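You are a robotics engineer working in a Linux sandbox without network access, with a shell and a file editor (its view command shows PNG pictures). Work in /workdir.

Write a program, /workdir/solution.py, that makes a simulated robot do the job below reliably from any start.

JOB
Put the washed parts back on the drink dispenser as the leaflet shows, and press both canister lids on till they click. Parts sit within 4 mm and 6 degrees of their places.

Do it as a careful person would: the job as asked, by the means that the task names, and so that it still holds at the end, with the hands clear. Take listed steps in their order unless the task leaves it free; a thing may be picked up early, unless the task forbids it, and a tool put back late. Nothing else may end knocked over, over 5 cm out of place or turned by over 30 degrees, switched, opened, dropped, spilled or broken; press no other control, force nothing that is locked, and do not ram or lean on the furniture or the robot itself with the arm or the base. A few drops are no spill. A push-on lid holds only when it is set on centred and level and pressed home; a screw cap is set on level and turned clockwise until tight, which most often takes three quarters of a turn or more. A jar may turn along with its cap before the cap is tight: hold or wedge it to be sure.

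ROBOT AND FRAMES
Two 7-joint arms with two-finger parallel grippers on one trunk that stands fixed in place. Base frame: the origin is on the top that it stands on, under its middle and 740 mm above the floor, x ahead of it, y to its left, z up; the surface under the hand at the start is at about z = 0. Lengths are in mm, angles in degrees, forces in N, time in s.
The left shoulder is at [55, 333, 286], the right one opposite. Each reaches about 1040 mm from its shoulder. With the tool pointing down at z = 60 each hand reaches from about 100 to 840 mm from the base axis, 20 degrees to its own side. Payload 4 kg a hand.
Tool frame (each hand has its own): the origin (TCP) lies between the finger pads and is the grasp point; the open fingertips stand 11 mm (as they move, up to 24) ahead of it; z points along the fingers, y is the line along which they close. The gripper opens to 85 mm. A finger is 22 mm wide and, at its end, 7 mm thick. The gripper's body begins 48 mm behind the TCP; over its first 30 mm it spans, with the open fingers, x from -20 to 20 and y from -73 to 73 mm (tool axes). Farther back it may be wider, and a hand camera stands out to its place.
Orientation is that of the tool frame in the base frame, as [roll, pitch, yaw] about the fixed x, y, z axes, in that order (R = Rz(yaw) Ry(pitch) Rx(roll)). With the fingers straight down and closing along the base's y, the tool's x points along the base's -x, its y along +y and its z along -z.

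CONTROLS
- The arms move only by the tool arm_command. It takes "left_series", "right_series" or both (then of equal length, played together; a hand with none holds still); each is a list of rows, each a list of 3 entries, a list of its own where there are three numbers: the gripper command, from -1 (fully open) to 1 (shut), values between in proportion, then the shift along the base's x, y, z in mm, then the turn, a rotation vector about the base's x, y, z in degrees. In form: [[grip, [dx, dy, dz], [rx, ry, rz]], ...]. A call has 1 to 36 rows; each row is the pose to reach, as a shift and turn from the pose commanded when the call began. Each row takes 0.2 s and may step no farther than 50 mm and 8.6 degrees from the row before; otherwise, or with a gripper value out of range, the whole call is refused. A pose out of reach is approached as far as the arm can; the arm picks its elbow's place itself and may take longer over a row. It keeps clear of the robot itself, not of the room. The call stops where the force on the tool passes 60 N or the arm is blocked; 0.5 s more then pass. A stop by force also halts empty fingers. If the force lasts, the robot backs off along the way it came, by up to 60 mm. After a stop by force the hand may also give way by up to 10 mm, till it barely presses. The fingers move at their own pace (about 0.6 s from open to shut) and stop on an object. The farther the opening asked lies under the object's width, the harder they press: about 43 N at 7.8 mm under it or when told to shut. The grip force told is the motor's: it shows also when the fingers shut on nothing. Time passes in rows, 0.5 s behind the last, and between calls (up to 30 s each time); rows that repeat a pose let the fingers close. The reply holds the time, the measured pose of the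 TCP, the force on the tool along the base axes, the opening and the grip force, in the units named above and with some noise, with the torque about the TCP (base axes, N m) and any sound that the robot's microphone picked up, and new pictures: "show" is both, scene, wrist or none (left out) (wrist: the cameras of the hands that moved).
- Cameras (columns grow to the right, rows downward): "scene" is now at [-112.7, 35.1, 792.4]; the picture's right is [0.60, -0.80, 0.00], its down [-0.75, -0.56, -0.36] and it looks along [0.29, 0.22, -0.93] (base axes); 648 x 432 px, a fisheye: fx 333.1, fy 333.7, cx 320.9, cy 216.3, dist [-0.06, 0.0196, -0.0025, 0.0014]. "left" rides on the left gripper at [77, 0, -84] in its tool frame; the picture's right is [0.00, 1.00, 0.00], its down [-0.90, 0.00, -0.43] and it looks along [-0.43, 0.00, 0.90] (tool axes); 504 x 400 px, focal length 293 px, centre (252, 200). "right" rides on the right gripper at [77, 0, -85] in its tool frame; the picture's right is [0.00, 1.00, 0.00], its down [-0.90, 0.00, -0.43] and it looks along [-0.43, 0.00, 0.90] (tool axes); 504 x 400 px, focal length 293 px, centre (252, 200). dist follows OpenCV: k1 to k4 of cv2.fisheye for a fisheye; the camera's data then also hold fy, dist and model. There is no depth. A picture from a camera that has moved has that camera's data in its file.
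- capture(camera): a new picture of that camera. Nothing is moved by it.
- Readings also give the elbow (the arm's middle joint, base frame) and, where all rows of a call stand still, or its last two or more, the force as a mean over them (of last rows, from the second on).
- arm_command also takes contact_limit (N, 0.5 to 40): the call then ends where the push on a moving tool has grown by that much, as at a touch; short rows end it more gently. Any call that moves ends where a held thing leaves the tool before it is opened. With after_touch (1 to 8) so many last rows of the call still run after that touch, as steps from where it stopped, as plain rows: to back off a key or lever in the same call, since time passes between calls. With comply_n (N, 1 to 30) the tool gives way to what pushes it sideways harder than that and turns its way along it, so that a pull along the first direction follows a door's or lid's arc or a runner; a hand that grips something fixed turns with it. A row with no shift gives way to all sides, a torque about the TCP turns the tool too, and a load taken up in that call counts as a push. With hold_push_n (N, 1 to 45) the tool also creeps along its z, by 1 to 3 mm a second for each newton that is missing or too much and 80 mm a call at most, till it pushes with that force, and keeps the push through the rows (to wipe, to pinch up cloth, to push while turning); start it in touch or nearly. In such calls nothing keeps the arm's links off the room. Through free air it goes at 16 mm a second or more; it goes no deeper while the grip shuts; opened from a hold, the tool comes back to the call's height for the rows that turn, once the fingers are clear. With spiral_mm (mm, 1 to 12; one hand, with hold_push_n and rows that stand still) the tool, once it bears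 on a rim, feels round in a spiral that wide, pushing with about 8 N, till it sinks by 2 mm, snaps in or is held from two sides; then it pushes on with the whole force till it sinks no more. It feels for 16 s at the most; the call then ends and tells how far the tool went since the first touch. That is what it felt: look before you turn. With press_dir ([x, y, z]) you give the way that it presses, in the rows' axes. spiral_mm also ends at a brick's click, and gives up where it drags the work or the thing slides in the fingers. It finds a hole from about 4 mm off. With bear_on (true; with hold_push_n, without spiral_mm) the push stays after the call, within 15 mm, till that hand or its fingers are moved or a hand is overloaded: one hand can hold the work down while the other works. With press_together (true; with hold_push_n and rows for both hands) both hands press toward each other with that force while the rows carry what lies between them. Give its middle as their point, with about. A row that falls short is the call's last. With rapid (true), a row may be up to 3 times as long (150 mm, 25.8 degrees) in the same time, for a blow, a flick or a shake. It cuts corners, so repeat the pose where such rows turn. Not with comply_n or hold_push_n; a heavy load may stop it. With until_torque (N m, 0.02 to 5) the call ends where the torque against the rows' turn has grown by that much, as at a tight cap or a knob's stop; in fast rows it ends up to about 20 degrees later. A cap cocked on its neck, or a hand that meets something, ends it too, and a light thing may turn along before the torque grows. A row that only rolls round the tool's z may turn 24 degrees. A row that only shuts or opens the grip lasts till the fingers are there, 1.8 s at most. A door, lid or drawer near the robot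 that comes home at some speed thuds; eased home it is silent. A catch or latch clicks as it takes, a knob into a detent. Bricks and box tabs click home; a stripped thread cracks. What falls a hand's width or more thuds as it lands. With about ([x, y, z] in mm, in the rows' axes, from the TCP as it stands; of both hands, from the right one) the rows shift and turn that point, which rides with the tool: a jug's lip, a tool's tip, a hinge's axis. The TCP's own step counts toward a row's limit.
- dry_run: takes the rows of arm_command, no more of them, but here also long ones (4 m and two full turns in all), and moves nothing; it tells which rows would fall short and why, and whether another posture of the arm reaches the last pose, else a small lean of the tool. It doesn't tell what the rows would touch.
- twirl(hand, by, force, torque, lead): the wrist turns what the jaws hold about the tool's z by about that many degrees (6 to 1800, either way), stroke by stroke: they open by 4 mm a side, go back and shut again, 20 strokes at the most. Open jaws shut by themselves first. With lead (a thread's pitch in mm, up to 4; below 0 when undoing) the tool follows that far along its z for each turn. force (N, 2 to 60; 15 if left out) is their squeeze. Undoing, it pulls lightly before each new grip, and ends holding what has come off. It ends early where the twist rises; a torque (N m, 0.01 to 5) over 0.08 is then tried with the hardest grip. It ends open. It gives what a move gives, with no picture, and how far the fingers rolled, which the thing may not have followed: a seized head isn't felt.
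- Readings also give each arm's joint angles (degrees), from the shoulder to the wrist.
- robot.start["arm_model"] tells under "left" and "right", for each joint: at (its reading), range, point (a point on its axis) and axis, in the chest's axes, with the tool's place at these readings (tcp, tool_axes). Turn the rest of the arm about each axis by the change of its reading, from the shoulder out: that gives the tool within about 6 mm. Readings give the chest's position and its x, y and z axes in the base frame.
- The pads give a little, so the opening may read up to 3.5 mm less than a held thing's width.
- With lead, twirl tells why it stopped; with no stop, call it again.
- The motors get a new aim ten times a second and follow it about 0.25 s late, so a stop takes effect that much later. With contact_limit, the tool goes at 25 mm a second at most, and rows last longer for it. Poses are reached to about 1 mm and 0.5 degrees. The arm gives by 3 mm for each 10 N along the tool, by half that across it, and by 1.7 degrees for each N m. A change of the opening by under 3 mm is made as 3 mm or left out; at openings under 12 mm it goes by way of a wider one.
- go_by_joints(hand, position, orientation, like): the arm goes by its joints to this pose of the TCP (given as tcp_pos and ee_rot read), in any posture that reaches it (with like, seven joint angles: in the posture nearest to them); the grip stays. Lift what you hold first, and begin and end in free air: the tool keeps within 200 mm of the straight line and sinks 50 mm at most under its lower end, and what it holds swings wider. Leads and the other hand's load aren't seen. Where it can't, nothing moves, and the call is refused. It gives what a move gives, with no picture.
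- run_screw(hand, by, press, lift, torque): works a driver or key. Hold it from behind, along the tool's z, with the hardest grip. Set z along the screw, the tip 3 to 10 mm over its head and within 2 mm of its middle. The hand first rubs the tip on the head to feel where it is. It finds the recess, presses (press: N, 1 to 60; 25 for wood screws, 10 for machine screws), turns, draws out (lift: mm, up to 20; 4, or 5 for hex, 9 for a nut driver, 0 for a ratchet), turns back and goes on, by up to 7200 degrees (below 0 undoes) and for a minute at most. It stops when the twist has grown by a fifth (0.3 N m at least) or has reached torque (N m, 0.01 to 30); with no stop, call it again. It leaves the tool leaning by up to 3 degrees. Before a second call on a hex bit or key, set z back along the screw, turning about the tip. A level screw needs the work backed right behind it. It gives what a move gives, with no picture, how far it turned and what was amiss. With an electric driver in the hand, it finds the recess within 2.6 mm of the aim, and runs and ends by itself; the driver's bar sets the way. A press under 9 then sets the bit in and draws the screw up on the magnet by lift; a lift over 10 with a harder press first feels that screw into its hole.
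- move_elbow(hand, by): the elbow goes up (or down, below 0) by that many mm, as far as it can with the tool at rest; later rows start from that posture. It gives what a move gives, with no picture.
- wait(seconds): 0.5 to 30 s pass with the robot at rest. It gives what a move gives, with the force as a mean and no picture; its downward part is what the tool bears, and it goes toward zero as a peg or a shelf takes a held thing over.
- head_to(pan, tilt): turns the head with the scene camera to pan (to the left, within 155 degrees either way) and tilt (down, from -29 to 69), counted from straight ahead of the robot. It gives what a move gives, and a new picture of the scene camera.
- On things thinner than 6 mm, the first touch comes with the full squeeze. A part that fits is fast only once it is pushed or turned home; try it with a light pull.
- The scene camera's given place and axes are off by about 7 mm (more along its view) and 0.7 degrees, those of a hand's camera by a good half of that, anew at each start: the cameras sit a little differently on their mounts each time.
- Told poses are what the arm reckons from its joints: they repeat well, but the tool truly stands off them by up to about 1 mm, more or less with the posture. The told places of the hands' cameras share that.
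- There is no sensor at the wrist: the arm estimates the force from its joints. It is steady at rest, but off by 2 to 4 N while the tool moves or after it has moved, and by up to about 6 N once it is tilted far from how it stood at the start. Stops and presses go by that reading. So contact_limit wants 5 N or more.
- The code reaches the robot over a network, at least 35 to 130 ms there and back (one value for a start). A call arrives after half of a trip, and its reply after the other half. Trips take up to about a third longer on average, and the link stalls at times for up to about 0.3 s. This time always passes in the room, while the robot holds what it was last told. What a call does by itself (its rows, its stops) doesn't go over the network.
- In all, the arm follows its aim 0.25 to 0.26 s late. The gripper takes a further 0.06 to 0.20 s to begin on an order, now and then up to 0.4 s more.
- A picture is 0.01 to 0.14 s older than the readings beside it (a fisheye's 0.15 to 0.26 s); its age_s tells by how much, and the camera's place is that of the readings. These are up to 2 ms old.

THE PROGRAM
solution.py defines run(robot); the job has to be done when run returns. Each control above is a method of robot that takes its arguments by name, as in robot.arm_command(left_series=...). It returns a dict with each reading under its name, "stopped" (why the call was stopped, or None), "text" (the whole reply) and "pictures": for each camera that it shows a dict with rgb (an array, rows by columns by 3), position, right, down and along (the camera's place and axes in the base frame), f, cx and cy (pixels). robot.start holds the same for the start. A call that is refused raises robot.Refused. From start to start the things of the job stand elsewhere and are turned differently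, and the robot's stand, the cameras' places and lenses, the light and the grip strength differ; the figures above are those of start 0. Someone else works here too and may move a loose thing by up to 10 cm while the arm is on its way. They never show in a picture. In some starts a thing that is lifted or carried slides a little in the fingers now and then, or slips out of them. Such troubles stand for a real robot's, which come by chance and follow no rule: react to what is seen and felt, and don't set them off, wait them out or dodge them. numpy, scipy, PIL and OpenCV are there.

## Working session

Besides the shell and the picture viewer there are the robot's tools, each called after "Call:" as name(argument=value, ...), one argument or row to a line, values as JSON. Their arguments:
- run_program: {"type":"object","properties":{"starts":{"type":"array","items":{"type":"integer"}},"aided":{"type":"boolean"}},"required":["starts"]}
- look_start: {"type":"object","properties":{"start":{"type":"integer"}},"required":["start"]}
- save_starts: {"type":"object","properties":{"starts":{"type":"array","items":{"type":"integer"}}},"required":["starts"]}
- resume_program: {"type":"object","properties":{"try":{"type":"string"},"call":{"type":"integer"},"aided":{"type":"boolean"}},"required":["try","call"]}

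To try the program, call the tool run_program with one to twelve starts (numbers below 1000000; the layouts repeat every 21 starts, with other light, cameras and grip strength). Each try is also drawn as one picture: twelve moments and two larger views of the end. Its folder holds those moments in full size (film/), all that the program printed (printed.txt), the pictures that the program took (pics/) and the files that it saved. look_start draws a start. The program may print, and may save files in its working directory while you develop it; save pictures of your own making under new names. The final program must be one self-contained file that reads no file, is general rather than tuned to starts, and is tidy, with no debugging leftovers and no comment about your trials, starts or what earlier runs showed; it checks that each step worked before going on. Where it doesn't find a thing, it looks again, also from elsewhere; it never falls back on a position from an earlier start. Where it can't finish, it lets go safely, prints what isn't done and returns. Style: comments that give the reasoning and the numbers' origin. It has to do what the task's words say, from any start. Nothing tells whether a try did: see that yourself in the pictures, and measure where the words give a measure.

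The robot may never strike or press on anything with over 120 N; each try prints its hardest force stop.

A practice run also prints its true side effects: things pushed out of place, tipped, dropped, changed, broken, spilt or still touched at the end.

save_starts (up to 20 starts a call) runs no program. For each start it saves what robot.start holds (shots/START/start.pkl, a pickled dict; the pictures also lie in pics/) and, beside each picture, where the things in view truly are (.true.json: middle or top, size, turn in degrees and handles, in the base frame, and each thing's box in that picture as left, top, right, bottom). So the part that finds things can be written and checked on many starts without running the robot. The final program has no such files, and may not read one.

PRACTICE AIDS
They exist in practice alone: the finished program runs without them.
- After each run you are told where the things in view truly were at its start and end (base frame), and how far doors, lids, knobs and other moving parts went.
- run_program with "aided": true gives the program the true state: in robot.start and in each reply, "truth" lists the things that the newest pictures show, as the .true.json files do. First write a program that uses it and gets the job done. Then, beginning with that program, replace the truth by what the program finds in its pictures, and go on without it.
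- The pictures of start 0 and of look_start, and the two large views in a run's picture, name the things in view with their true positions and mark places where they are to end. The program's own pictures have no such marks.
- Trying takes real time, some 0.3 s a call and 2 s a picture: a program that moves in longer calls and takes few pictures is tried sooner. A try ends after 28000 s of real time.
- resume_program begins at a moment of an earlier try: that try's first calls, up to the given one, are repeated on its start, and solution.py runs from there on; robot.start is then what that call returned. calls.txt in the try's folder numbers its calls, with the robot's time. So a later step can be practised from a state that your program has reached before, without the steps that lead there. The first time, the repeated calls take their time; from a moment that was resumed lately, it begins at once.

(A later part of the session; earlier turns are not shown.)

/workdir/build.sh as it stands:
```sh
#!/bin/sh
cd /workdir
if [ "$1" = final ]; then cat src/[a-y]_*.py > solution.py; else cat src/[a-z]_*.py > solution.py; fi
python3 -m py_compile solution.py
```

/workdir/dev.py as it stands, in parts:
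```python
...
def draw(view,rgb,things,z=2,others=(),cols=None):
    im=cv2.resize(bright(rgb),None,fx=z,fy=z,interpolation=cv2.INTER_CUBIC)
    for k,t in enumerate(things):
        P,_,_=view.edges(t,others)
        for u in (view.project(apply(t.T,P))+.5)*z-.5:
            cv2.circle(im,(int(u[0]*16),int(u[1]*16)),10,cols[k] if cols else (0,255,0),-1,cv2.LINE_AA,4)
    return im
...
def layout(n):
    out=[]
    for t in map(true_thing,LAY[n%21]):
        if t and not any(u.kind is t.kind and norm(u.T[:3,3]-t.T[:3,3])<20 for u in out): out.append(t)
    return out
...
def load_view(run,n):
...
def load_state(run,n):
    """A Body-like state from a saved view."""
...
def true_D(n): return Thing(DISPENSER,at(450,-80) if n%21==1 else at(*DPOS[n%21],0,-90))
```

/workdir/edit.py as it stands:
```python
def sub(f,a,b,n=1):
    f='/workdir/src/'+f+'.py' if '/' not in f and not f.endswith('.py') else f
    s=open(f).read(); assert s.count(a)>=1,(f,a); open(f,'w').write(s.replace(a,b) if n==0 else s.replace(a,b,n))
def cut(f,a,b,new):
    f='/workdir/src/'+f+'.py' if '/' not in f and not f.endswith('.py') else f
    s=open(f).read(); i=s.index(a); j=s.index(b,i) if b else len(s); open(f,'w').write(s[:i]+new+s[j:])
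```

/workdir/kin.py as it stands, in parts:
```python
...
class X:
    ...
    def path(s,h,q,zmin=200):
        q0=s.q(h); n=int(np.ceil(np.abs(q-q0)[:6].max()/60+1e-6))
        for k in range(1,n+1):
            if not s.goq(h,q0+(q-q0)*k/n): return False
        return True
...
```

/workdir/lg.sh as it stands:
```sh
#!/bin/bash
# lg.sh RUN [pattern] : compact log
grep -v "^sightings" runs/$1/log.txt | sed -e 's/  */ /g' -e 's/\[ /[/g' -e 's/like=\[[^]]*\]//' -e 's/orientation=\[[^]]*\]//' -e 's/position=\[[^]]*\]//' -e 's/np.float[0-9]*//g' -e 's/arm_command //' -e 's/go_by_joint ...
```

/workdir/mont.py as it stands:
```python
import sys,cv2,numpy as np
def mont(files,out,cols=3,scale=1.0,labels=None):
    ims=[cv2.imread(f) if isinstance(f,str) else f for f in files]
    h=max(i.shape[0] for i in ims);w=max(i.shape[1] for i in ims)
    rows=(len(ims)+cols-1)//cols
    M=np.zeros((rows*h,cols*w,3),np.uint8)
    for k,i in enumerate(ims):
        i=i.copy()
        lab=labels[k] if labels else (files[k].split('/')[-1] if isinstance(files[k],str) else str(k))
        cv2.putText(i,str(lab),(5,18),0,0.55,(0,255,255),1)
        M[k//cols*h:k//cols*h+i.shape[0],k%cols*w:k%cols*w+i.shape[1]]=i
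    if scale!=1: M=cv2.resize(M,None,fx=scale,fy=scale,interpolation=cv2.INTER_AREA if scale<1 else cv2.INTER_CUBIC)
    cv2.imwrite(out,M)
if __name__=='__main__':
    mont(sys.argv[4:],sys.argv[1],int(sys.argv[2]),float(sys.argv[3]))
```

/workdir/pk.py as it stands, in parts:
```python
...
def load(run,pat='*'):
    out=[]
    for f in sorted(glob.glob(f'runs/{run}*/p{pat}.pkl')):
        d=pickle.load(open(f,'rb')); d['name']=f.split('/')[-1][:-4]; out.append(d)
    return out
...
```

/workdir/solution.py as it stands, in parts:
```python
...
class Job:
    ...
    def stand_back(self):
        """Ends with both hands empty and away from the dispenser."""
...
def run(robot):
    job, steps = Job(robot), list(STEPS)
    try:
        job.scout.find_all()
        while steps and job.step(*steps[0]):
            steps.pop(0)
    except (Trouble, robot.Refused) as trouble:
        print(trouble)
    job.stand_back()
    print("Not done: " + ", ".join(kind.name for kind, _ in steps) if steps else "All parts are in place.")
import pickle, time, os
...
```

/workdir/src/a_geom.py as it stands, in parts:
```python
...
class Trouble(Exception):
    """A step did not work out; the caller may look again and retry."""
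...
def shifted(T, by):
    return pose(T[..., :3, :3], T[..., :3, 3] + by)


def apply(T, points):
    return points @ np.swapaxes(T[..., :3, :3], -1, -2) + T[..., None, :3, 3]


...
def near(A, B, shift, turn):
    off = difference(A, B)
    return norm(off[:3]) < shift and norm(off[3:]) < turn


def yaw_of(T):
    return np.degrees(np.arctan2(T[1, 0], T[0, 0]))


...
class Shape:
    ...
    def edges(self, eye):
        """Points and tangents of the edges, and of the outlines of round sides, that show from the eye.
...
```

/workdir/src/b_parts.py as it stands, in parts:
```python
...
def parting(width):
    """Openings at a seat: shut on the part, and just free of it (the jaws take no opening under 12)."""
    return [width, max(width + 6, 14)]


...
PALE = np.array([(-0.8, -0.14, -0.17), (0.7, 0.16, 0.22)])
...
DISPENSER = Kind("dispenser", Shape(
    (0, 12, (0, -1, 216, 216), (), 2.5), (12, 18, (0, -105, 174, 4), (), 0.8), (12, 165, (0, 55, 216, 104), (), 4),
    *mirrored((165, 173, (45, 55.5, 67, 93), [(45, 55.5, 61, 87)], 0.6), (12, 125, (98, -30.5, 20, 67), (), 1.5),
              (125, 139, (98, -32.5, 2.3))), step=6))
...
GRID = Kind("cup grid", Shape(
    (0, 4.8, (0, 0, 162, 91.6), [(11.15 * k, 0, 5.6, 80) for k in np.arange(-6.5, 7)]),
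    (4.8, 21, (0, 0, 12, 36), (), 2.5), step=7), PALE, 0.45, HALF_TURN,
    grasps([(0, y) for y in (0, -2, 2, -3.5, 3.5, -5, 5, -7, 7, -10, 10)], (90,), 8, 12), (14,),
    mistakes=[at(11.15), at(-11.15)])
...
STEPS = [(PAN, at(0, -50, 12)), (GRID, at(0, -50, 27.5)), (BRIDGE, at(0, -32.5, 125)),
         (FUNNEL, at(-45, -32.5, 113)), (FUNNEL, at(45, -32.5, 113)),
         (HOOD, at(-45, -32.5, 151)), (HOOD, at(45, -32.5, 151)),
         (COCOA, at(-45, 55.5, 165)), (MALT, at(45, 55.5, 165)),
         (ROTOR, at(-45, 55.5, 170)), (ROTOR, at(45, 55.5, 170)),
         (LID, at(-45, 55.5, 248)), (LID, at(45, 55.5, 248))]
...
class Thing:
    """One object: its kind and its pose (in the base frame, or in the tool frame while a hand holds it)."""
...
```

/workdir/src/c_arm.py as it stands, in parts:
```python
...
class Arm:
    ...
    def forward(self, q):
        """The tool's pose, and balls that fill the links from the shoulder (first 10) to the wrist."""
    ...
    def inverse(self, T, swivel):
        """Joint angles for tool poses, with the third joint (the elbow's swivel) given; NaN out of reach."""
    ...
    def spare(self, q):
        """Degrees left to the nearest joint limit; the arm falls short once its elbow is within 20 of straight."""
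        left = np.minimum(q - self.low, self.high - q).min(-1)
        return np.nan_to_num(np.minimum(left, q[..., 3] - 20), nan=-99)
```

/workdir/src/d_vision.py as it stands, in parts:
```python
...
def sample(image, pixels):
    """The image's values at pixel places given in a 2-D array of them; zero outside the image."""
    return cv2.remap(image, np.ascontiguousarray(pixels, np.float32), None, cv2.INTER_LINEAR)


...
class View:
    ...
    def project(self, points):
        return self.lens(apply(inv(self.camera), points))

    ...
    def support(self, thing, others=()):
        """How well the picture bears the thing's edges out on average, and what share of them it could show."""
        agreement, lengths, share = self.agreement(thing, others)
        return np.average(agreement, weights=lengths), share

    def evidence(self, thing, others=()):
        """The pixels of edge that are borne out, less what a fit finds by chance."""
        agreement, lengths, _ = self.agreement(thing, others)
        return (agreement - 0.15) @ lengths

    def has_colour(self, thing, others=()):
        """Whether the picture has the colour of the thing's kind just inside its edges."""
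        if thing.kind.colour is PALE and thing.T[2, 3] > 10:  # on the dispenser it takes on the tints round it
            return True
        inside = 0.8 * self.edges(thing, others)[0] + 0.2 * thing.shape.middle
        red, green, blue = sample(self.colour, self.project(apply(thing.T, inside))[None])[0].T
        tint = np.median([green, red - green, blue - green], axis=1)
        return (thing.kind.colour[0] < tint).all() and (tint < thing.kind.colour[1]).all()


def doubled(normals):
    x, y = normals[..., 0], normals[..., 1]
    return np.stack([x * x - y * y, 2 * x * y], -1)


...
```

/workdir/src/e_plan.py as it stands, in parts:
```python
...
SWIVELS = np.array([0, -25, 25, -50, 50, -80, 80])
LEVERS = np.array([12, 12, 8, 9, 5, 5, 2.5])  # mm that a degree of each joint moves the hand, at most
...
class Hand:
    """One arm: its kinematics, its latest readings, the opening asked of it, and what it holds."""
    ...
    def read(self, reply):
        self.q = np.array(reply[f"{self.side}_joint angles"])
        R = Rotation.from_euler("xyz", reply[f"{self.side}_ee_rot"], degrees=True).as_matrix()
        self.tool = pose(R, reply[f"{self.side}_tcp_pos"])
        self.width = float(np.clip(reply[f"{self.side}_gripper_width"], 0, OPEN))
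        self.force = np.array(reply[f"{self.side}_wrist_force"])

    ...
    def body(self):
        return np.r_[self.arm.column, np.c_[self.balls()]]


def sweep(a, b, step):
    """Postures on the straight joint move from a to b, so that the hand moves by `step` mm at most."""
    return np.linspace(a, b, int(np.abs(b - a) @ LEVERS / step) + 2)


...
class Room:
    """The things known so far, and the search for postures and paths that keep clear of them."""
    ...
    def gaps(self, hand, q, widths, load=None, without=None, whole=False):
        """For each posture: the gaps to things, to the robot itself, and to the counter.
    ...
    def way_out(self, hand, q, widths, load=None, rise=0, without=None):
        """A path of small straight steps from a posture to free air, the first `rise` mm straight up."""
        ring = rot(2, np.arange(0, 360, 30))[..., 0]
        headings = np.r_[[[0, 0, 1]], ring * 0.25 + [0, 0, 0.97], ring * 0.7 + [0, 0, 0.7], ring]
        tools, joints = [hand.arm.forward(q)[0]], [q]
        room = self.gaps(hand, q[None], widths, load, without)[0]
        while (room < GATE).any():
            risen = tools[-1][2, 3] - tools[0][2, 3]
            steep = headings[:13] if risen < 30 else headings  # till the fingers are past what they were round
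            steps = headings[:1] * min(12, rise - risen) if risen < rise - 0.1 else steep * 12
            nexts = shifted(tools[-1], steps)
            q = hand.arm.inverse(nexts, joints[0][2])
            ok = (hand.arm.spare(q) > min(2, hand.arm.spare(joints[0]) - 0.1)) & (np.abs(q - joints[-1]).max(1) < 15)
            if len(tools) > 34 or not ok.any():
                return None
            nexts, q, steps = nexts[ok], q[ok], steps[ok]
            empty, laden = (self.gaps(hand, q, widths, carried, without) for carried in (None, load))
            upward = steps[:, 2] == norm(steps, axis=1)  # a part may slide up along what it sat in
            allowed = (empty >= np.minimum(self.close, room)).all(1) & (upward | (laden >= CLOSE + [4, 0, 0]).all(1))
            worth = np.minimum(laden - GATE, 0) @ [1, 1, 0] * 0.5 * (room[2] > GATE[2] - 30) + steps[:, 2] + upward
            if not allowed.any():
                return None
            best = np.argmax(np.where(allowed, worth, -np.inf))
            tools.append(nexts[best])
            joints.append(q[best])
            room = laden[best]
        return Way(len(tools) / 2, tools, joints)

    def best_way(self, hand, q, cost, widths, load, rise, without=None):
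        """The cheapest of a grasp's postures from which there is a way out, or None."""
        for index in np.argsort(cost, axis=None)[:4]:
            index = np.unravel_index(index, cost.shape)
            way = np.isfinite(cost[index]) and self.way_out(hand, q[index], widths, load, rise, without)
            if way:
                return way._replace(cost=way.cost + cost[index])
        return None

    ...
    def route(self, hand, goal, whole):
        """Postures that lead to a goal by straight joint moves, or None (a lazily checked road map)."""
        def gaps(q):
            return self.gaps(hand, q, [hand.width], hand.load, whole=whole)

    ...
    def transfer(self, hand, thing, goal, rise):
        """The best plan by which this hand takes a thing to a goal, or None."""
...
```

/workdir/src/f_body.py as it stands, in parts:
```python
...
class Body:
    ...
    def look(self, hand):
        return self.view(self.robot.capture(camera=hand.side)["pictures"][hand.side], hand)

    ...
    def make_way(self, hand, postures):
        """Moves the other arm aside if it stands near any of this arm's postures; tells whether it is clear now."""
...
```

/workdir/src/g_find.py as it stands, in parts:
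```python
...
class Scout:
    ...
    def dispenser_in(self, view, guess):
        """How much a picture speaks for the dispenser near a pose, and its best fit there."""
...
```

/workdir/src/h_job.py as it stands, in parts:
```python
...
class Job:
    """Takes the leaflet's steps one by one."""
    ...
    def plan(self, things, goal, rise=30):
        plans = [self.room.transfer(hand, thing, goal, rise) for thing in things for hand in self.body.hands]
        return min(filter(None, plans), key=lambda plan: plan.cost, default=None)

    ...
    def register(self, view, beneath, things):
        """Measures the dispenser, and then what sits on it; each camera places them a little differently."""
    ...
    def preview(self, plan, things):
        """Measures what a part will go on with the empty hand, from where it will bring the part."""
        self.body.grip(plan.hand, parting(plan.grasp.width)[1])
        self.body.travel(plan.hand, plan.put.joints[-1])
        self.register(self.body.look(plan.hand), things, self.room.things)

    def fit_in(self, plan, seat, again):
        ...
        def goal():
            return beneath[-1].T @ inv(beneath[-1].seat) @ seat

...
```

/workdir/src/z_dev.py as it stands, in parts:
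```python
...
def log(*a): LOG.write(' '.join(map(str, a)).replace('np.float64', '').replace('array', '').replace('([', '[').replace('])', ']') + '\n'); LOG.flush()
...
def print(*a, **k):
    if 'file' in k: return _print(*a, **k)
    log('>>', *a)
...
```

View /tmp/o.png

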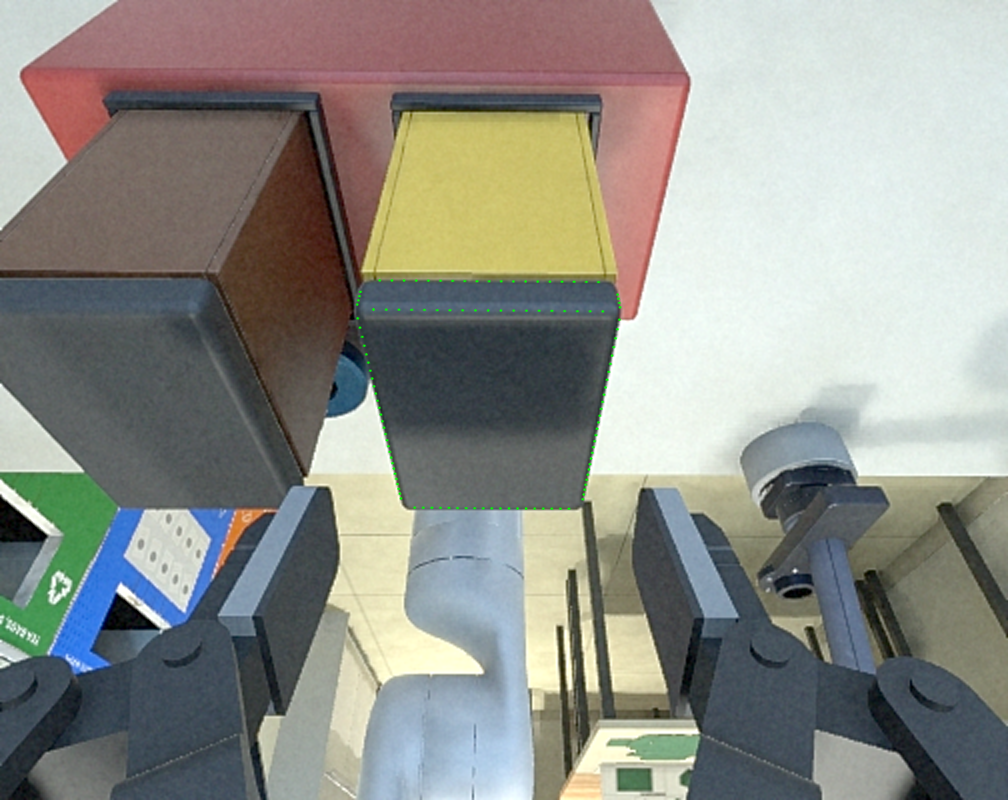

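```bash
cd /workdir && ./lg.sh 030_start65 | grep -v "^PLAN" | awk '/ #174 /{c++} / #196 /{exit} c>=1' | grep -v -E "view|capture" | cut -c1-230; ./lg.sh 030_start65 | grep -v "^PLAN" | awk '/PLAN.*cup grid/{exit} {print}' | grep -E "^>>|^measure|stopped|inspected" | cut -c1-200 | head -24
```

```text
 #174 693s J right    -> [222.4 324.3 234.5] q [76. 59. -2. 23. 2. 98. 103.] w 11.9 F [-0.6 -1.8 0. ] 
measure 1.3s in hand [-0.1 0.4 33. ] [-90. -0. -180.] err ([0.1, 0.3, 0.5, -0.2], 0) ('dispenser', [0.5, -0.2, -0. , -0. ])
 #176 705s right 15 rows to 1.00 [-1.8 27.2 -160. ] [-0.2 0.1 0.4] cl=8 -> [221.7 351.9 81.5] q [76. 68. -2. 31. 3. 81. 103.] w 11.9 F [0.1 -2.7 1.9] stopped in row 15 (right hand): the force on the tool changed by as much as was 
>> lower failed
 #177 710s right 14 rows to 1.00 [1.2 -27.5 151.9] [0.1 0.4 -0.2] -> [222. 323.8 233. ] q [75. 60. -3. 21. 3. 99. 104.] w 11.9 F [-0.5 -2.3 -1.8] 
 #178 712s J right    -> [220.8 323.3 233.1] q [75. 59. -3. 24. 3. 97. 103.] w 11.9 F [-0.2 -2.8 -1.9] 
measure 1.4s in hand [-0. 0.4 35.4] [-90. -0. 180.] err ([0.4, -0.6, -0.3, 0.1], 0) ('dispenser', [0.7, -0.1, -0. , -0.1])
 #180 725s right 15 rows to 1.00 [0.1 28.2 -156.2] [-0.2 0. 0. ] cl=8 -> [221.6 352.2 81.6] q [76. 68. -1. 33. 2. 79. 103.] w 11.9 F [0.7 -5.1 3.9] 
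 #181 726s right 1 rows to 1.00 [0.7 0.7 4.7] [0. 0. 0.] -> [221.3 351.7 81.9] q [76. 68. -2. 32. 2. 80. 103.] w 11.9 F [0.8 -2.6 -1.4] 
>> lower failed
 #182 730s right 14 rows to 1.00 [-0.6 -28.2 151.6] [-0.1 -0. 0.2] -> [220.7 324. 233.4] q [76. 60. -2. 22. 2. 98. 104.] w 11.9 F [0.2 -2. -0.7] 
 #183 732s J right    -> [221.2 324. 235.5] q [76. 60. -2. 22. 2. 99. 104.] w 11.9 F [-0.7 -3.3 -0.2] 
measure 1.2s in hand [-0. 0.4 35.6] [-90. -0.1 180. ] err ([-0.2, -0.1, -0.1, 0.4], 0) ('dispenser', [0.8, -0.4, -0. , -0. ])
 #185 745s right 15 rows to 1.00 [-0.3 27.1 -158.4] [0.2 0. -0.2] cl=8 -> [222. 352.2 81.5] q [76. 67. -3. 33. 3. 79. 102.] w 11.9 F [-0.8 -4.9 5. ] 
 #186 746s right 1 rows to 1.00 [1.1 1.1 4.4] [0. 0. 0.] -> [221.9 352.2 81.7] q [76. 68. -3. 32. 3. 80. 102.] w 11.9 F [-0.7 -2.1 0.5] 
>> lower failed
 #187 751s right 14 rows to 1.00 [-0.5 -28. 154.2] [-0.3 0.2 0.3] -> [221.8 324.3 235.8] q [75. 60. -4. 21. 3. 99. 104.] w 11.9 F [0.7 -1.3 -1.5] 
>> the cup grid could not be set down
 #188 762s J right    -> [271.4 247. 246. ] q [69. 46. -2. 48. 2. 86. -29.] w 11.9 F [1.5 -1.6 -0.8] 
 #189 771s J right    -> [296.3 133.5 240.1] q [64. 32. 2. 76. -1. 72. -160.] w 11.9 F [1.3 -2.5 -0.7] 
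 #190 773s J right    -> [220.5 149.9 150. ] q [71. 35. -0. 88. 0. 57. -162.] w 11.9 F [1. -2.1 -0.4] 
measure 1.1s in hand [-0. 0.7 41.6] [-90. 0. 179.3] err ([0.5, 0.8, 0.4, -0. ], 1)
 #192 781s right 10 rows to 1.00 [0.1 0.4 -88.4] [-0.8 -0. -0. ] cl=8 -> [220.2 150.4 60.5] q [74. 43. 3. 92. -3. 46. -159.] w 11.9 F [1.1 -3. -0.1] 
measure 1.9s in hand [-0.1 0.7 41.7] [-90. 0. 179.3] err ([-0.7, 0.5, -0.2, -0.1], 0)
 #194 785s right 2 rows to 1.00 [0.4 -0.1 1.2] [0.2 -0. 0.1] cl=8 -> [220.6 150.6 62. ] q [74. 43. 3. 92. -3. 46. -159.] w 11.9 F [0.4 -1.7 -0.1] 
measure 1.1s in hand [-0.1 0.7 41.7] [-90.1 0. 179.3] err ([-0.3, 0.7, 0.3, -0.2], 0)
>> the right arm finds no way
measure 1.3s in hand [-55. -49.6 35.3] [-0. -0. 167.8] err ([0. , 0.2, 0.1, -0.1], 0)
measure 0.8s in hand [-54.9 -49.4 35.1] [-0. -0. 167.8] err ([-0.2, 0.7, 0. , 0.2], 0)
 #38 180s right 8 rows to 1.00 [0.2 -0.1 -23.1] [0.1 0.2 -0.1] cl=8 -> [471.8 -149.9 37.7] q [30. 37. 3. 116. 13. 18. -39.] w 3.2 F [0.4 0.1 4.8] stopped in row 8 (right hand): the force on the tool c
measure 1.3s in hand [-54.9 -49. 34.5] [-0. 0. 167.8] err ([0.4, 0.5, 3.8, 0.1], 5)
 #41 184s right 4 rows to 1.00 [0.2 0.3 -10.4] [-0.1 0.3 -0. ] cl=8 -> [470.8 -151.2 37.2] q [30. 37. 3. 117. 13. 16. -39.] w 3.2 F [0.9 -0.2 2.5] stopped in row 4 (right hand): the force on the tool 
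measure 0.8s in hand [-53.7 -50. 32.8] [-0. 0. 160.6] err ([-2.7, -0.2, 11.9, -0.1], 6)
>> lower failed
measure 0.8s in hand [-53. -49.6 33.5] [-0. 0. 160.6] err ([1. , -0.2, 6.9, 0.1], 2)
measure 0.8s in hand [-53. -49.5 33.7] [-0. 0. 160.6] err ([0.7, -0.3, 6.2, 0.1], 2)
measure 1.4s in hand [-53. -49.5 33.6] [-0. 0. 160.6] err ([0.8, 0.2, 7.4, 0.1], 2)
measure 0.8s in hand [-53. -49.5 33.5] [-0. 0. 160.6] err ([1. , -0.4, 6.7, 0.1], 2)
 #53 217s right 8 rows to 1.00 [-0.2 0.2 -22.7] [-0. -0. -0.] cl=8 -> [363.2 -248.4 52.8] q [-5. 41. -24. 112. 13. 50. 154.] w 2.7 F [1.4 -1.3 3.4] stopped in row 3 (right hand): the force on the tool
measure 0.7s in hand [-53. -49.5 33.2] [-0. 0. 160.6] err ([0.1, 0.1, 7.5, 0.1], 2)
 #56 220s right 9 rows to 1.00 [-0. 1.6 -25.8] [-0. -0. -0.] cl=8 -> [362.2 -250. 53. ] q [-6. 41. -24. 112. 13. 50. 154.] w 2.7 F [1.3 -2.8 3.1] stopped in row 4 (right hand): the force on the tool c
measure 0.8s in hand [-53. -49.5 33.3] [-0. 0. 160.6] err ([0.1, 0.6, 6.7, -0. ], 2)
 #59 224s right 9 rows to 1.00 [-0.3 0.9 -25.5] [0.2 0.3 0. ] cl=8 -> [364.8 -249.6 52.7] q [-5. 41. -24. 112. 14. 50. 154.] w 2.7 F [1.9 -2.3 1.6] stopped in row 4 (right hand): the force on the tool
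measure 1.5s in hand [-53. -49.5 33.4] [-0. 0. 160.7] err ([0.9, -0.2, 6.3, 0. ], 2)
 #62 228s right 9 rows to 1.00 [0.2 0.4 -25.4] [0.2 0.3 0. ] cl=8 -> [361.2 -249.6 52.9] q [-5. 41. -24. 112. 14. 50. 153.] w 2.7 F [1.6 -1.2 3.1] stopped in row 4 (right hand): the force on the tool 
measure 0.7s in hand [-53. -49.5 33.4] [-0. 0. 160.7] err ([1.3, -0.2, 6.5, 0. ], 2)
 #65 232s right 9 rows to 1.00 [0.3 0.9 -25.8] [-0.5 -0.1 0.1] cl=8 -> [362.8 -248.1 52. ] q [-6. 41. -25. 112. 14. 50. 154.] w 2.7 F [0.8 -2.5 2.5] stopped in row 5 (right hand): the force on the too
measure 1.1s in hand [-53.1 -49.4 33.1] [-0. 0. 160.7] err ([0.8, 0.5, 8. , -0.1], 3)
 #68 236s right 9 rows to 1.00 [0.3 1.2 -25. ] [0.2 0.1 -0.3] cl=8 -> [362.8 -251.1 52.6] q [-6. 41. -24. 112. 14. 50. 153.] w 2.7 F [2. -0.5 1.5] stopped in row 4 (right hand): the force on the tool 
measure 0.9s in hand [-53. -49.5 33.3] [-0.1 0. 160.7] err ([0.6, 0.6, 7.2, 0.3], 2)
```

```bash
cd /workdir && ./lg.sh 030_start65 | grep -v "^PLAN" | grep -B6 "no grasp takes the cup grid" | cut -c1-160; cat > /tmp/t47.py <<'E'
__import__('sys').path.insert(0,'/workdir')
from dev import *
b=load_state('030_start65',int(sys.argv[1])); room=b.room
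print(room.dispenser.T[:3,3],yaw_of(room.dispenser.T))
g=[t for t in room.things if t.kind is GRID][0]; goal=room.dispenser.T@STEPS[1][1]
for h in b.hands:
  for gr in GRID.takes:
    T=goal@GRID.turns@gr.tool
    q=h.arm.inverse(T[:,None],SWIVELS); sp=h.arm.spare(q)
    for i,j in zip(*np.where(sp>0.5)):
        G=room.gaps(h,q[i,j][None],parting(gr.width),None,g)[0]
        if (G>=[0,3,3]).all():
            w=room.way_out(h,q[i,j],parting(gr.width),Thing(GRID,inv(gr.tool)),14,g)
            print(h.side,gr.tool[:3,3],round(np.degrees(np.arcsin(gr.tool[1,2]))),i,SWIVELS[j],'spare',sp[i,j].round(1),G,q[i,j].round(),w and len(w.tools))
E
```

```text
measure 0.8s in hand [-55.6 -49.9 33.9] [179.9 -0. -168. ] err ([0.7, -0.9, 0.9, 0.2], 0)
 #129 371s right 4 rows to 0.67 [0. 0. 0.] [0. 0. 0.] -> [169.9 406.2 47. ] q [87. 66. 21. 45. -24. 60. -160.] w 14.0 F [-0.7 -1.8 0.4] 
 #130 374s right 19 rows to 0.67 [11.4 -19.7 220.1] [0. 0. 0.] -> [181. 386.1 266.6] q [84. 57. 22. 24. -22. 88. -165.] w 14.0 F [-0.5 -2.3 -0.4] 
 #131 375s capture camera=right 
 view 43 right [182.4 297.5 335.2]
inspected drip pan [-0.8 -0.6 0. 0. -0. 0.3]
>> no grasp takes the cup grid to its place
```

```bash
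cd /workdir && python3 /tmp/t47.py 44 | head -30;  ./lg.sh 030_start65 | grep -E "^PLAN|^>>|^ view|stopped" | awk '/cup grid/{exit} {print}' | grep -E "^PLAN|^>>" | cut -c1-200 | awk '{k=$1 $3 $4 $5; if ($1=="PLAN" && k==p) {n++; l=$0} else {if (n) print "   ..." n " more " l; n=0; print}; p=k}' | head -14
```

```text
[269.2 350.4  -0. ] -90.00192313235846
right [ 0.   0.  32.5] 0 0 0 spare 14.0 [ 1.  10.9 35.5] [ 77.  69.   0.  34.  -0.  77. 103.] 17
right [ 0.   0.  32.5] 0 0 -25 spare 13.4 [ 1.  10.9 35.5] [ 71.  71. -25.  33.  24.  79.  95.] None
right [ 0.   0.  32.5] 0 0 25 spare 14.7 [ 1.  10.9 35.5] [ 83.  69.  25.  35. -24.  79. 111.] 17
right [ 0.   0.  32.5] 0 0 -50 spare 12.9 [ 1.  10.9 35.5] [ 66.  75. -50.  33.  48.  83.  89.] None
right [ 0.   0.  32.5] 0 0 50 spare 15.3 [ 1.  10.9 35.5] [ 89.  72.  50.  35. -47.  84. 118.] 17
right [ 0.   0.  32.5] 0 0 -80 spare 12.6 [ 1.  10.9 35.5] [ 64.  82. -80.  33.  77.  92.  84.] None
right [ 0.   0.  32.5] 0 0 80 spare 15.7 [ 1.  10.9 35.5] [ 93.  79.  80.  36. -76.  93. 123.] 17
right [ 0.  -2.  32.5] 0 0 0 spare 14.3 [ 3.   8.9 35.5] [ 77.  69.   0.  34.  -0.  77. 103.] None
right [ 0.  -2.  32.5] 0 0 -25 spare 13.6 [ 3.   8.9 35.5] [ 71.  71. -25.  34.  24.  79.  95.] None
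right [ 0.  -2.  32.5] 0 0 25 spare 15.0 [ 3.   8.9 35.5] [ 83.  69.  25.  35. -24.  79. 111.] None
right [ 0.  -2.  32.5] 0 0 -50 spare 13.1 [ 3.   8.9 35.5] [ 66.  75. -50.  33.  48.  83.  89.] None
right [ 0.  -2.  32.5] 0 0 50 spare 15.6 [ 3.   8.9 35.5] [ 89.  72.  50.  36. -47.  84. 118.] 17
right [ 0.  -2.  32.5] 0 0 -80 spare 12.8 [ 3.   8.9 35.5] [ 64.  82. -80.  33.  77.  92.  84.] None
right [ 0.  -2.  32.5] 0 0 80 spare 16.0 [ 3.   8.9 35.5] [ 93.  79.  80.  36. -76.  93. 123.] 17
right [ 0.  -3.5 32.5] 0 0 0 spare 14.5 [ 4.5  7.4 35.5] [ 77.  69.   0.  34.  -0.  77. 103.] None
right [ 0.  -3.5 32.5] 0 0 -25 spare 13.8 [ 4.5  7.4 35.5] [ 71.  70. -25.  34.  24.  79.  95.] None
right [ 0.  -3.5 32.5] 0 0 25 spare 15.1 [ 4.5  7.4 35.5] [ 83.  69.  25.  35. -24.  79. 111.] None
right [ 0.  -3.5 32.5] 0 0 -50 spare 13.3 [ 4.5  7.4 35.5] [ 66.  75. -50.  33.  48.  83.  88.] None
right [ 0.  -3.5 32.5] 0 0 50 spare 15.7 [ 4.5  7.4 35.5] [ 89.  72.  50.  36. -47.  84. 118.] None
right [ 0.  -3.5 32.5] 0 0 -80 spare 13.0 [ 4.5  7.4 35.5] [ 64.  82. -80.  33.  77.  92.  84.] None
right [ 0.  -3.5 32.5] 0 0 80 spare 16.2 [ 4.5  7.4 35.5] [ 93.  79.  80.  36. -76.  93. 122.] None
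right [ 0.  -5.  32.5] 0 0 0 spare 14.6 [ 6.   5.9 35.5] [ 77.  68.   0.  35.  -0.  77. 103.] None
right [ 0.  -5.  32.5] 0 0 -25 spare 14.0 [ 6.   5.9 35.5] [ 71.  70. -25.  34.  24.  79.  95.] None
right [ 0.  -5.  32.5] 0 0 25 spare 15.3 [ 6.   5.9 35.5] [ 84.  69.  25.  35. -24.  79. 111.] None
right [ 0.  -5.  32.5] 0 0 -50 spare 13.5 [ 6.   5.9 35.5] [ 67.  75. -50.  33.  48.  83.  88.] None
right [ 0.  -5.  32.5] 0 0 50 spare 15.9 [ 6.   5.9 35.5] [ 89.  72.  50.  36. -47.  84. 118.] None
right [ 0.  -5.  32.5] 0 0 -80 spare 13.2 [ 6.   5.9 35.5] [ 64.  82. -80.  33.  77.  92.  83.] None
right [ 0.  -5.  32.5] 0 0 80 spare 16.3 [ 6.   5.9 35.5] [ 93.  79.  80.  36. -76.  93. 122.] None
right [ 0.  -7.  32.5] 0 0 0 spare 14.9 [ 8.   4.  35.5] [ 77.  68.   0.  35.  -0.  77. 103.] None
PLAN 0.8s ('right', 'drip pan', 69, [-55.2, -49.7, 34.1], [-0.21, 0.0, -0.98], [61.3, 34.1, 0. , 127. , 32.5, 22.8, -123.4], [81.4, 66.4, 0. , 43.2, -2.2, 58.5, 10. ])
>> the right arm finds no way
>> lower failed
>> lower failed
PLAN 0.6s ('right', 'drip pan', 76, [-55.2, -49.7, 34.1], [-0.21, 0.0, -0.98], [12.2, 36.2, 0. , 120.4, -4.3, 35.2, -8.3], [89. , 66.7, 25. , 45.2, -28.7, 60.5, -158.7])
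```

```bash
cd /workdir && cat >> /tmp/t47.py <<'E'
h=b.hands[1]; gr=[x for x in GRID.takes if abs(x.tool[1,3]+2)<.01 and x.tool[2,2]<-.999][0]
T=goal@gr.tool; load=Thing(GRID,inv(gr.tool))
for sw in (0,25):
  for dz in range(0,230,24):
    q=h.arm.inverse(shifted(T,(0,0,dz)),sw); print(sw,dz,h.arm.spare(q).round(1),room.gaps(h,q[None],parting(12),None,g)[0],room.gaps(h,q[None],parting(12),load,g)[0])
E
python3 /tmp/t47.py 44 | tail -20; ./lg.sh 030_start65 | grep -B22 -m1 "finds no way" | grep -v -E "view|capture" | cut -c1-150
```

```text
0 0 14.3 [ 3.   8.9 35.5] [ 0.2  8.9 27.5]
0 24 12.5 [ 6.2  8.9 59.5] [ 6.2  8.9 51.5]
0 48 10.1 [22.2  8.9 83.5] [ 7.   8.9 75.5]
0 72 6.9 [ 35.    8.9 107.5] [ 7.   8.9 99.5]
0 96 2.8 [ 36.9   8.9 131.5] [  7.    8.9 123.5]
0 120 -3.1 [ 40.    9.  155.5] [  7.2   9.  147.5]
0 144 -14.7 [ 40.    9.4 179.5] [  9.7   9.4 171.5]
0 168 -99.0 [nan nan nan] [nan nan nan]
0 192 -99.0 [nan nan nan] [nan nan nan]
0 216 -99.0 [nan nan nan] [nan nan nan]
25 0 15.0 [ 3.   8.9 35.5] [ 0.2  8.9 27.5]
25 24 13.2 [ 6.2  8.9 59.5] [ 6.2  8.9 51.5]
25 48 10.8 [22.2  8.9 83.5] [ 7.   8.9 75.5]
25 72 7.6 [ 35.    8.9 107.5] [ 7.   8.9 99.5]
25 96 3.5 [ 36.9   8.9 131.5] [  7.    8.9 123.5]
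25 120 -2.4 [ 40.    9.  155.5] [  7.2   9.  147.5]
25 144 -13.9 [ 40.    9.4 179.5] [  9.7   9.4 171.5]
25 168 -99.0 [nan nan nan] [nan nan nan]
25 192 -99.0 [nan nan nan] [nan nan nan]
25 216 -99.0 [nan nan nan] [nan nan nan]
 #18 138s J right    -> [265.9 279.5 231.4] q [74. 44. 2. 54. 2. 74. -27.] w 14.0 F [-0.7 -1. -0.1] 
 #19 139s J right    -> [301.8 120.1 194.3] q [68. 31. 1. 87. 10. 59. -67.] w 14.0 F [-0.3 0.1 2. ] 
 #20 141s J right    -> [275.5 -67.4 154. ] q [61. 17. 0. 120. 17. 44. -105.] w 14.0 F [-1.2 0.2 1.1] 
 #21 142s right 4 rows to 0.48 [0. 0. 0.] [0. 0. 0.] -> [275.5 -67.4 154.1] q [61. 17. 0. 120. 17. 44. -105.] w 21.9 F [-1.2 0.2 1.1] 
refresh 0.7s True drip pan [202.4 -79.6 -0. ] [0.64, 0.72] ([-0.6, 0.4, -0. , -0.3], 0)
 #23 146s right 9 rows to 0.48 [-0.1 1.6 -96. ] [-0.1 -0. 0.4] cl=8 -> [275.9 -65.2 57.9] q [65. 30. 5. 126. 22. 26. -112.] w 21.9 F [-0.2 -0.4 0.5] 
 #25 148s right 2 rows to 0.48 [-0.3 -0.3 -23.8] [-0.1 -0. -0.2] cl=8 -> [275.4 -65.5 34.2] q [67. 34. 7. 127. 24. 22. -114.] w 21.9 F [-0.8 -1.2 1.3]
 #27 151s right 4 rows to 1.00 [0. 0. 0.] [0. 0. 0.] -> [275.4 -65.5 34.3] q [66. 34. 7. 127. 24. 22. -114.] w 2.7 F [-0.7 -1.1 1.2] 
 #28 153s right 10 rows to 1.00 [0.4 -0.2 119.8] [0.3 0.1 -0.2] -> [275.7 -65.6 154.6] q [63. 17. 2. 120. 17. 45. -105.] w 2.7 F [-0.8 -0.4 1.5] 
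 #29 157s J right    -> [404.3 -172. 239.2] q [32. 14. 2. 104. 8. 63. -105.] w 2.7 F [0.2 -0.4 0.4] 
 #30 160s J right    -> [450.3 -330.8 339.5] q [1. 11. 1. 88. -0. 81. -105.] w 2.7 F [1.1 -0.8 -0.9] 
 #31 162s J right    -> [450.1 -330.4 339.5] q [1. 11. 1. 88. -0. 81. -105.] w 2.7 F [1.1 -0.7 -0.8] 
 #32 165s J right    -> [450.1 -330.4 339.5] q [1. 11. 1. 88. -0. 81. -105.] w 2.7 F [1.1 -0.7 -0.8] 
>> the right arm finds no way
```

```bash
cd /workdir && ./lg.sh 030_start65 | grep -B30 -A3 -m1 "finds no way" | grep -E "view|J left" | cut -c1-150; cat > /tmp/t48.py <<'E'
__import__('sys').path.insert(0,'/workdir')
from dev import *
b=load_state('030_start65',int(sys.argv[1])); room=b.room; h=b.hands[1]
print(h.load, h.q, b.hands[0].q)
h.q=np.array([1.,11,1,88,0,81,-105]); h.tool=h.arm.forward(h.q)[0]
q0=np.array([81.4, 66.4, 0. , 43.2, -2.2, 58.5, 10.])
way=room.way_out(h,q0,parting(2.5),h.load,120); print(len(way.tools),way.joints[-1],way.tools[-1][:3,3],room.gaps(h,way.joints[-1][None],[h.width],h.load))
path=room.route(h,way.joints[-1],False); print(path)
if path is not None:
    b.park=lambda o,spots,worth=0: print('park',len(spots)) or any(room.route(o,s,True) is not None for s in spots[np.argsort(np.abs(spots - o.q) @ LEVERS - worth)][:8])
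    print(b.make_way(h,np.concatenate([sweep(a,c,90) for a,c in zip([h.q,*path],path)]+[[q] for q in way.joints[::3]])))
E
```

```text
 #12 122s J left    -> [373.7 163.9 360.8] q [30. 6. 3. 91. -1. 84. -125.] w 85.3 F [2.8 0.4 0.5] 
 #13 125s J left    -> [372.2 368.9 402.4] q [10. -0. 18. 89. -0. 91. -108.] w 85.3 F [0.2 1.5 0.8] 
 #14 127s J left    -> [261. 510.8 440. ] q [-41. -6. 1. 87. 0. 98. -90.] w 85.3 F [1. 2.6 -0.5] 
 view 6 right [175.7 441.8 361.9]
preview ('dispenser', [-4.7, -0.3, -0. , 0. ])
 view 7 right [320.9 -94.5 252.9]
 view 8 right [321.5 -91.9 156.7]
 view 9 right [320.9 -91.4 133.3]
```

```bash
cd /workdir && python3 /tmp/t48.py 10; sed -i 's/^print(h.load, h.q/room.dispenser.T[0,3]+=0; print(room.dispenser.T[:3,3], [(t.kind.name,t.T[:2,3]) for t in room.things if t.kind is LEAFLET], h.q/' /tmp/t48.py; python3 /tmp/t48.py 10 | head -1; grep -A16 FOUND runs/030_start65/log.txt | head -3
```

```text
<dev.Thing object at 0x7f03dc33c260> [ 26.5  23.3  -1.  111.4  10.3  34.9 -35.3] [-41.3  -5.5   0.9  87.3   0.   98.3 -90. ]
19 [79.4 57.9  0.  24.7 -2.3 85.5 11. ] [181.7 391.8 247.1] [[ 39.8  21.9 212.8]]
[[79.4 57.9  0.  24.7 -2.3 85.5 11. ]]
park 0
False
[265.3 349.7  -0. ] [('leaflet', array([619.8,  20. ]))] [ 26.5  23.3  -1.  111.4  10.3  34.9 -35.3] [-41.3  -5.5   0.9  87.3   0.   98.3 -90. ]
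FOUND 
   dispenser [260.  354.2   0. ] -89.6 
   cup grid [189.5 131.7  -0. ] 16.3 
```

```bash
cd /workdir && cat > /tmp/t49.py <<'E'
__import__('sys').path.insert(0,'/workdir')
from dev import *
for d in sorted(glob.glob('runs/02[4-9]_start*')+glob.glob('runs/03*_start*')):
    if not os.path.exists(d+'/log.txt'): continue
    s=open(d+'/log.txt').read(); n=int(d.split('start')[1])
    m=re.search(r'FOUND \n +dispenser \[([^\]]*)\] (\S+)',s)
    if not m: continue
    e=np.array(m[1].split(),float)[:2]-true_D(n).T[:2,3]
    p=re.search(r"preview \('dispenser', \[([^\]]*)\]",s); pe=np.array(p[1].split(','),float) if p else np.zeros(4)
    if norm(e)>2.5 or norm(pe[:2])>1.3: print(d,n%21,e,m[2],pe)
print(len(glob.glob('runs/02[4-9]_start*')+glob.glob('runs/03*_start*')))
v=load_view('030_start65',6); b=load_state('030_start65',6); j=Job.__new__(Job); j.room=b.room
for i in range(4):
    j.register(v,[b.room.dispenser],b.room.things); print(b.room.dispenser.T[:2,3],v.support(b.room.dispenser,b.room.things),v.evidence(b.room.dispenser,b.room.things))
print(b.scout.dispenser_in(v,v.things[0].T))
cv2.imwrite('/tmp/o.png',draw(v,v.rgb,[b.room.dispenser],1.5,b.room.things))
E
python3 /tmp/t49.py
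```

```text
runs/024_start27 6 [-2.4  0.1] -89.9 [-1.4 -0.1 -0.   0.2]
runs/025_start27 6 [-0.9  0.2] -90.1 [-1.4 -0.5 -0.   0. ]
runs/025_start39 18 [-1.5 -0.1] -90.0 [ 1.4 -1.   0.  -0.4]
runs/026_start42 0 [-0.2 -1.8] -89.5 [-0.   1.4  0.   0.3]
runs/028_start56 14 [3.2 0.1] -90.2 [-1.7 -0.1 -0.  -0.1]
runs/029_start56 14 [ 2.7 -0.1] -90.3 [-2.1 -0.2 -0.  -0. ]
runs/030_start62 20 [5.1 1.3] -89.5 [-0.3 -0.4 -0.   0.1]
runs/030_start63 0 [-0.5 -0.1] -90.0 [-1.8 -2.  -0.   0.1]
runs/030_start65 2 [-10.    4.2] -89.6 [-4.7 -0.3 -0.   0. ]
runs/030_start68 5 [-2.4 -1.5] -90.0 [-1.2  0.4 -0.   0.1]
47
[265.3 349.7] (np.float64(0.48132984376540455), np.float64(0.5752551020408163)) 840.0267553122151
[269.  349.7] (np.float64(0.6089907490336616), np.float64(0.5681528662420382)) 1140.127657956071
[269.1 349.7] (np.float64(0.6105753074365846), np.float64(0.5707006369426751)) 1148.1350099544084
[269.1 349.7] (np.float64(0.6104968719697252), np.float64(0.5707006369426751)) 1147.9409365306292
(np.float64(0.13945529995243172), array([[  0. ,   1. ,   0. , 269.6],
       [ -1. ,   0. ,   0. , 349.5],
       [  0. ,   0. ,   1. ,   0. ],
       [  0. ,   0. ,   0. ,   1. ]]))
```

```bash
cd /workdir && ./lg.sh 030_start63 | awk '/PLAN.*cup grid/{exit} {print}' | grep -E "^>>|^measure|stopped|inspected|^PLAN|preview" | sed -e 's/stopped in.*/STOP/' | cut -c1-170 | head -50
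```

```text
PLAN 0.7s ('right', 'drip pan', 43, [5.4, -49.7, 34.7], [-0.41, 0.0, -0.91], [38. , 38. , 0. , 124.7, -15.8, 40.3, -11.5], [77.5, 47.3, 0. , 92.9, -17.5, 17. , -151.7])
preview ('dispenser', [-1.8, -2. , -0. , 0.1])
measure 1.5s in hand [7. -49.8 40.3] [180. 0. -156.9] err ([-0.4, 0.4, 1.8, 0.2], 2)
measure 0.8s in hand [7. -49.9 40.3] [180. 0. -156.9] err ([-0.7, -0.3, 0.3, -0.3], 1)
>> lower failed
measure 0.9s in hand [12.7 -49.8 36.1] [-180. 0. -141.1] err ([-0.7, -3.1, 21. , 0.2], 15)
>> lower failed
>> the drip pan could not be set down
measure 1.6s in hand [12.9 -49.7 36.5] [-180. 0. -141.1] err ([-1.7, -1.1, 0.2, 0.2], 1)
measure 1.1s in hand [13. -49.7 36.5] [-180. 0. -141.1] err ([-2.8, -1.6, -0.3, 0.3], 0)
measure 1.4s in hand [13. -49.7 36.5] [-180. 0. -141.1] err ([-2.7, -1.7, 0. , -0.3], 0)
measure 0.9s in hand [13. -49.7 36.5] [-180. 0. -141.1] err ([-2.4, -1.5, 0.7, 0.2], 1)
 #44 250s right 8 rows to 1.00 [-0.3 -1. -22.8] [-0.1 -0.1 -0.1] cl=8 -> [313.1 21.5 35.9] q [50. 64. -2. 64. -3. 91. -6.] w 2.9 F [0.3 -1.3 1.3] STOP
measure 1.0s in hand [13. -49.6 36.2] [-180. 0. -141.2] err ([-2.1, -2.4, -0.2, -0.3], 0)
PLAN 0.8s ('right', 'drip pan', 48, [5.4, -49.7, 34.7], [-0.41, 0.0, -0.91], [38.5, 55.4, -25. , 83.2, 16.3, 69.5, 158.3], [77.5, 47.1, 0. , 93.4, -17.9, 16.7, 28.7])
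preview ('dispenser', [-1.5, -0.8, -0. , 0.1])
measure 1.9s in hand [2.8 -49.8 36.9] [0. 0. 156.1] err ([-0.8, -0.8, -0.7, 0.2], 1)
measure 1.0s in hand [2.7 -49.6 36.7] [0. 0. 156.1] err ([-0.7, -0.5, -1.5, -0.2], 0)
measure 1.1s in hand [2.5 -49.6 36.7] [0. 0. 156.1] err ([-0.5, -0.6, -0.9, 0.3], 0)
measure 1.5s in hand [2.3 -49.7 35.9] [0. 0. 156.1] err ([-0.9, -0.7, -1.2, 0.3], 0)
inspected drip pan [0.9 0.5 0. -0. 0. 0.1]
```

```bash
cd /workdir && cat > /tmp/e14.py <<'E'
import sys,re; sys.path.insert(0,'/workdir')
from edit import *
sub('h_job','''        self.register(self.body.look(plan.hand), things, self.room.things)
''','''        view, planned = self.body.look(plan.hand), self.room.dispenser.T
        for _ in range(3):  # each round makes up for 5 mm or so, and the head's camera may have been off by 10
            self.register(view, things, self.room.things)
        if not near(planned, self.room.dispenser.T, 4, 2):
            raise Trouble("the dispenser does not stand quite where it seemed to")
''')
cut('d_vision','''        if thing.kind.colour is PALE and''','''def doubled''','''        raised = thing.T[2, 3] > 10  # on the dispenser, pale parts take on the tints round them, others a little
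        if raised and thing.kind.colour is PALE:
            return True
        inside = 0.8 * self.edges(thing, others)[0] + 0.2 * thing.shape.middle
        red, green, blue = sample(self.colour, self.project(apply(thing.T, inside))[None])[0].T
        tint = np.median([green, red - green, blue - green], axis=1)
        low, high = thing.kind.colour
        return (low - 0.1 * raised < tint).all() and (tint < high + 0.1 * raised).all()


''')
sub('e_plan','np.argsort(cost, axis=None)[:4]','np.argsort(cost, axis=None)[:7]')
sub('e_plan','min(2, hand.arm.spare(joints[0]) - 0.1)','min(1, hand.arm.spare(joints[0]) - 0.1)')
E
python3 /tmp/e14.py && ./build.sh && time python3 /tmp/t12.py "[0,1,2,4,7,13,17,19,20]" 2>&1 | cut -c1-200; cat > /tmp/t50.py <<'E'
__import__('sys').path.insert(0,'/workdir')
from dev import *
from multiprocessing import Pool
# pan and grid plans when the dispenser's estimate is off
def one(n):
    st=pickle.load(open(f'shots/{n}/start.pkl','rb')); H=[Hand(st,s) for s in ('left','right')]; H[0].other,H[1].other=H[1],H[0]
    room=Room(); room.things=[t for t in layout(n) if t.kind is not DISPENSER]+[true_D(n)]; room.floor=0; D=room.dispenser=room.things[-1]; T0=D.T; out=f'{n}: '
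    for k,(kind,seat) in enumerate(STEPS[:2]):
        t=[t for t in room.things if t.kind is kind][0]
        for dx,dy in ((0,0),(-1.5,0),(-3,0),(1.5,0),(3,0),(0,2),(0,-2)):
            D.T=shifted(T0,(dx,dy,0))
            if k: pan.T=D.T@STEPS[0][1]
            p=min(filter(None,[room.transfer(h,t,D.T@seat,kind.stages[0]) for h in H]),key=lambda p:p.cost,default=None)
            out+=f'{p.hand.side[0]}{p.cost:.0f} ' if p else '--- '
        pan=t; out+='| '
    return out
with Pool(2) as p: print(*p.map(one,eval(sys.argv[1]),1),sep='\n')
E
python3 /tmp/t50.py "[0,2,13,17,20,4,7,12]"
```

```text
0 [270. 300.]:  pan:r45/12 gri:r36/0 bri:r9/0 fun:l32/12 fun:l32/12 hoo:l27/12 hoo:l30/12 can:l19/0 can:l25/12 rot:l22/0 rot:l23/0 lid:l26/0 lid:r24/0 7s
1 [450. -80.]:  pan:[913.   9.]r64/36>[650. 170.](10s)l29/0 gri:l21/12 bri:r21/12 fun:r26/0 fun:r26/0 hoo:l23/0 hoo:l24/0 can:l33/0 can:l22/0 rot:l22/0 rot:l39/0 lid:r25/0 lid:r34/24 22s
2 [270. 350.]:  pan:r61/12 gri:r42/0 bri:l21/12 fun:l30/12 fun:l32/12 hoo:l27/12 hoo:l47/36 can:l36/0 can:l21/0 rot:l23/0 rot:l23/0 lid:l26/0 lid:l26/0 7s
4 [270. 600.]:  pan:l41/24 gri:l37/12 bri:[259. 442.]r29/24>[370. 350.](3s)l12/0 fun:l25/0 fun:l36/24 hoo:l23/0 hoo:l28/12 can:l10/0 can:l18/0 rot:l22/0 rot:[ 124. 1123.]l24/24>[220. 850.](3s)l22/0 li
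7 [270. 600.]:  pan:l43/24 gri:l52/48 bri:[224. 430.]r27/24>[320. 400.](3s)l22/0 fun:l25/0 fun:l26/0 ? ? can:l12/0 can:l25/0 rot:l25/0 rot:l38/12 lid:l23/0 lid:l23/0 7s
13 [270. 350.]:  pan:r61/12 gri:r42/0 bri:l21/12 fun:l31/12 fun:l32/12 hoo:l28/12 hoo:l37/12 can:l15/0 can:l23/0 rot:l23/0 rot:l23/0 lid:l24/0 lid:l26/0 7s
17 [270. 350.]:  pan:r58/12 gri:r41/0 bri:l20/12 fun:l30/12 fun:l31/12 hoo:l28/12 hoo:l30/12 can:l28/12 can:l20/0 rot:l22/0 rot:l21/0 lid:l24/0 lid:l24/0 6s
19 [320. 550.]:  pan:l57/24 gri:[262. 339.]r16/0>[320. 300.](7s)l29/0 bri:l42/24 fun:l25/0 ? hoo:l23/0 hoo:l23/0 can:l11/0 can:l17/0 rot:l22/0 rot:l28/12 lid:l21/0 lid:l23/0 11s
20 [270. 300.]:  pan:r46/24 gri:r53/0 bri:l19/12 fun:l31/12 fun:l30/12 hoo:l28/12 hoo:l28/12 can:l49/48 can:l18/0 rot:l22/0 rot:l22/0 lid:l23/0 lid:l23/0 7s
0: r45 r47 r48 r43 r43 r46 r44 | r36 r38 r41 r34 r31 r37 r35 | 
2: r61 r64 r65 r59 r59 r59 r63 | r42 r44 --- r39 r37 r46 r42 | 
13: r61 r63 r65 r60 r60 r60 r63 | r42 r44 --- r39 r37 r46 r42 | 
17: r58 r61 r62 r56 r56 r56 r60 | r41 r43 --- r39 r37 r45 r41 | 
20: r46 r46 r46 r45 r45 r46 r45 | r53 r57 --- r51 r46 r55 r52 | 
4: l41 l41 l41 l41 l41 l41 l41 | l37 l37 l37 l37 l37 l36 l37 | 
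7: l43 l43 l43 l43 l43 l43 l43 | l52 l52 l51 l52 l52 l51 l52 | 
12: l42 l42 l42 l42 l42 l42 l42 | l47 l47 l49 l43 l43 l43 l49 | 
real	0m44.483s
user	1m25.943s
sys	0m0.187s
```

```bash
cd /workdir && cat > /tmp/e15.py <<'E'
import sys,re; sys.path.insert(0,'/workdir')
from edit import *
sub('h_job','''    job.stand_back()
    print("Not done''','''    finally:
        job.stand_back()
        print("Not done''')
E
python3 /tmp/e15.py && ./build.sh final && awk 'length>120{print FILENAME": "FNR": "length}' solution.py; tail -14 solution.py; mkdir -p keep && cp solution.py keep/final_v1.py
```

```text
                    body.park(hand, spots[apart > 220])


def run(robot):
    job, steps = Job(robot), list(STEPS)
    try:
        job.scout.find_all()
        while steps and job.step(*steps[0]):
            steps.pop(0)
    except (Trouble, robot.Refused) as trouble:
        print(trouble)
    finally:
        job.stand_back()
        print("Not done: " + ", ".join(kind.name for kind, _ in steps) if steps else "All parts are in place.")
```

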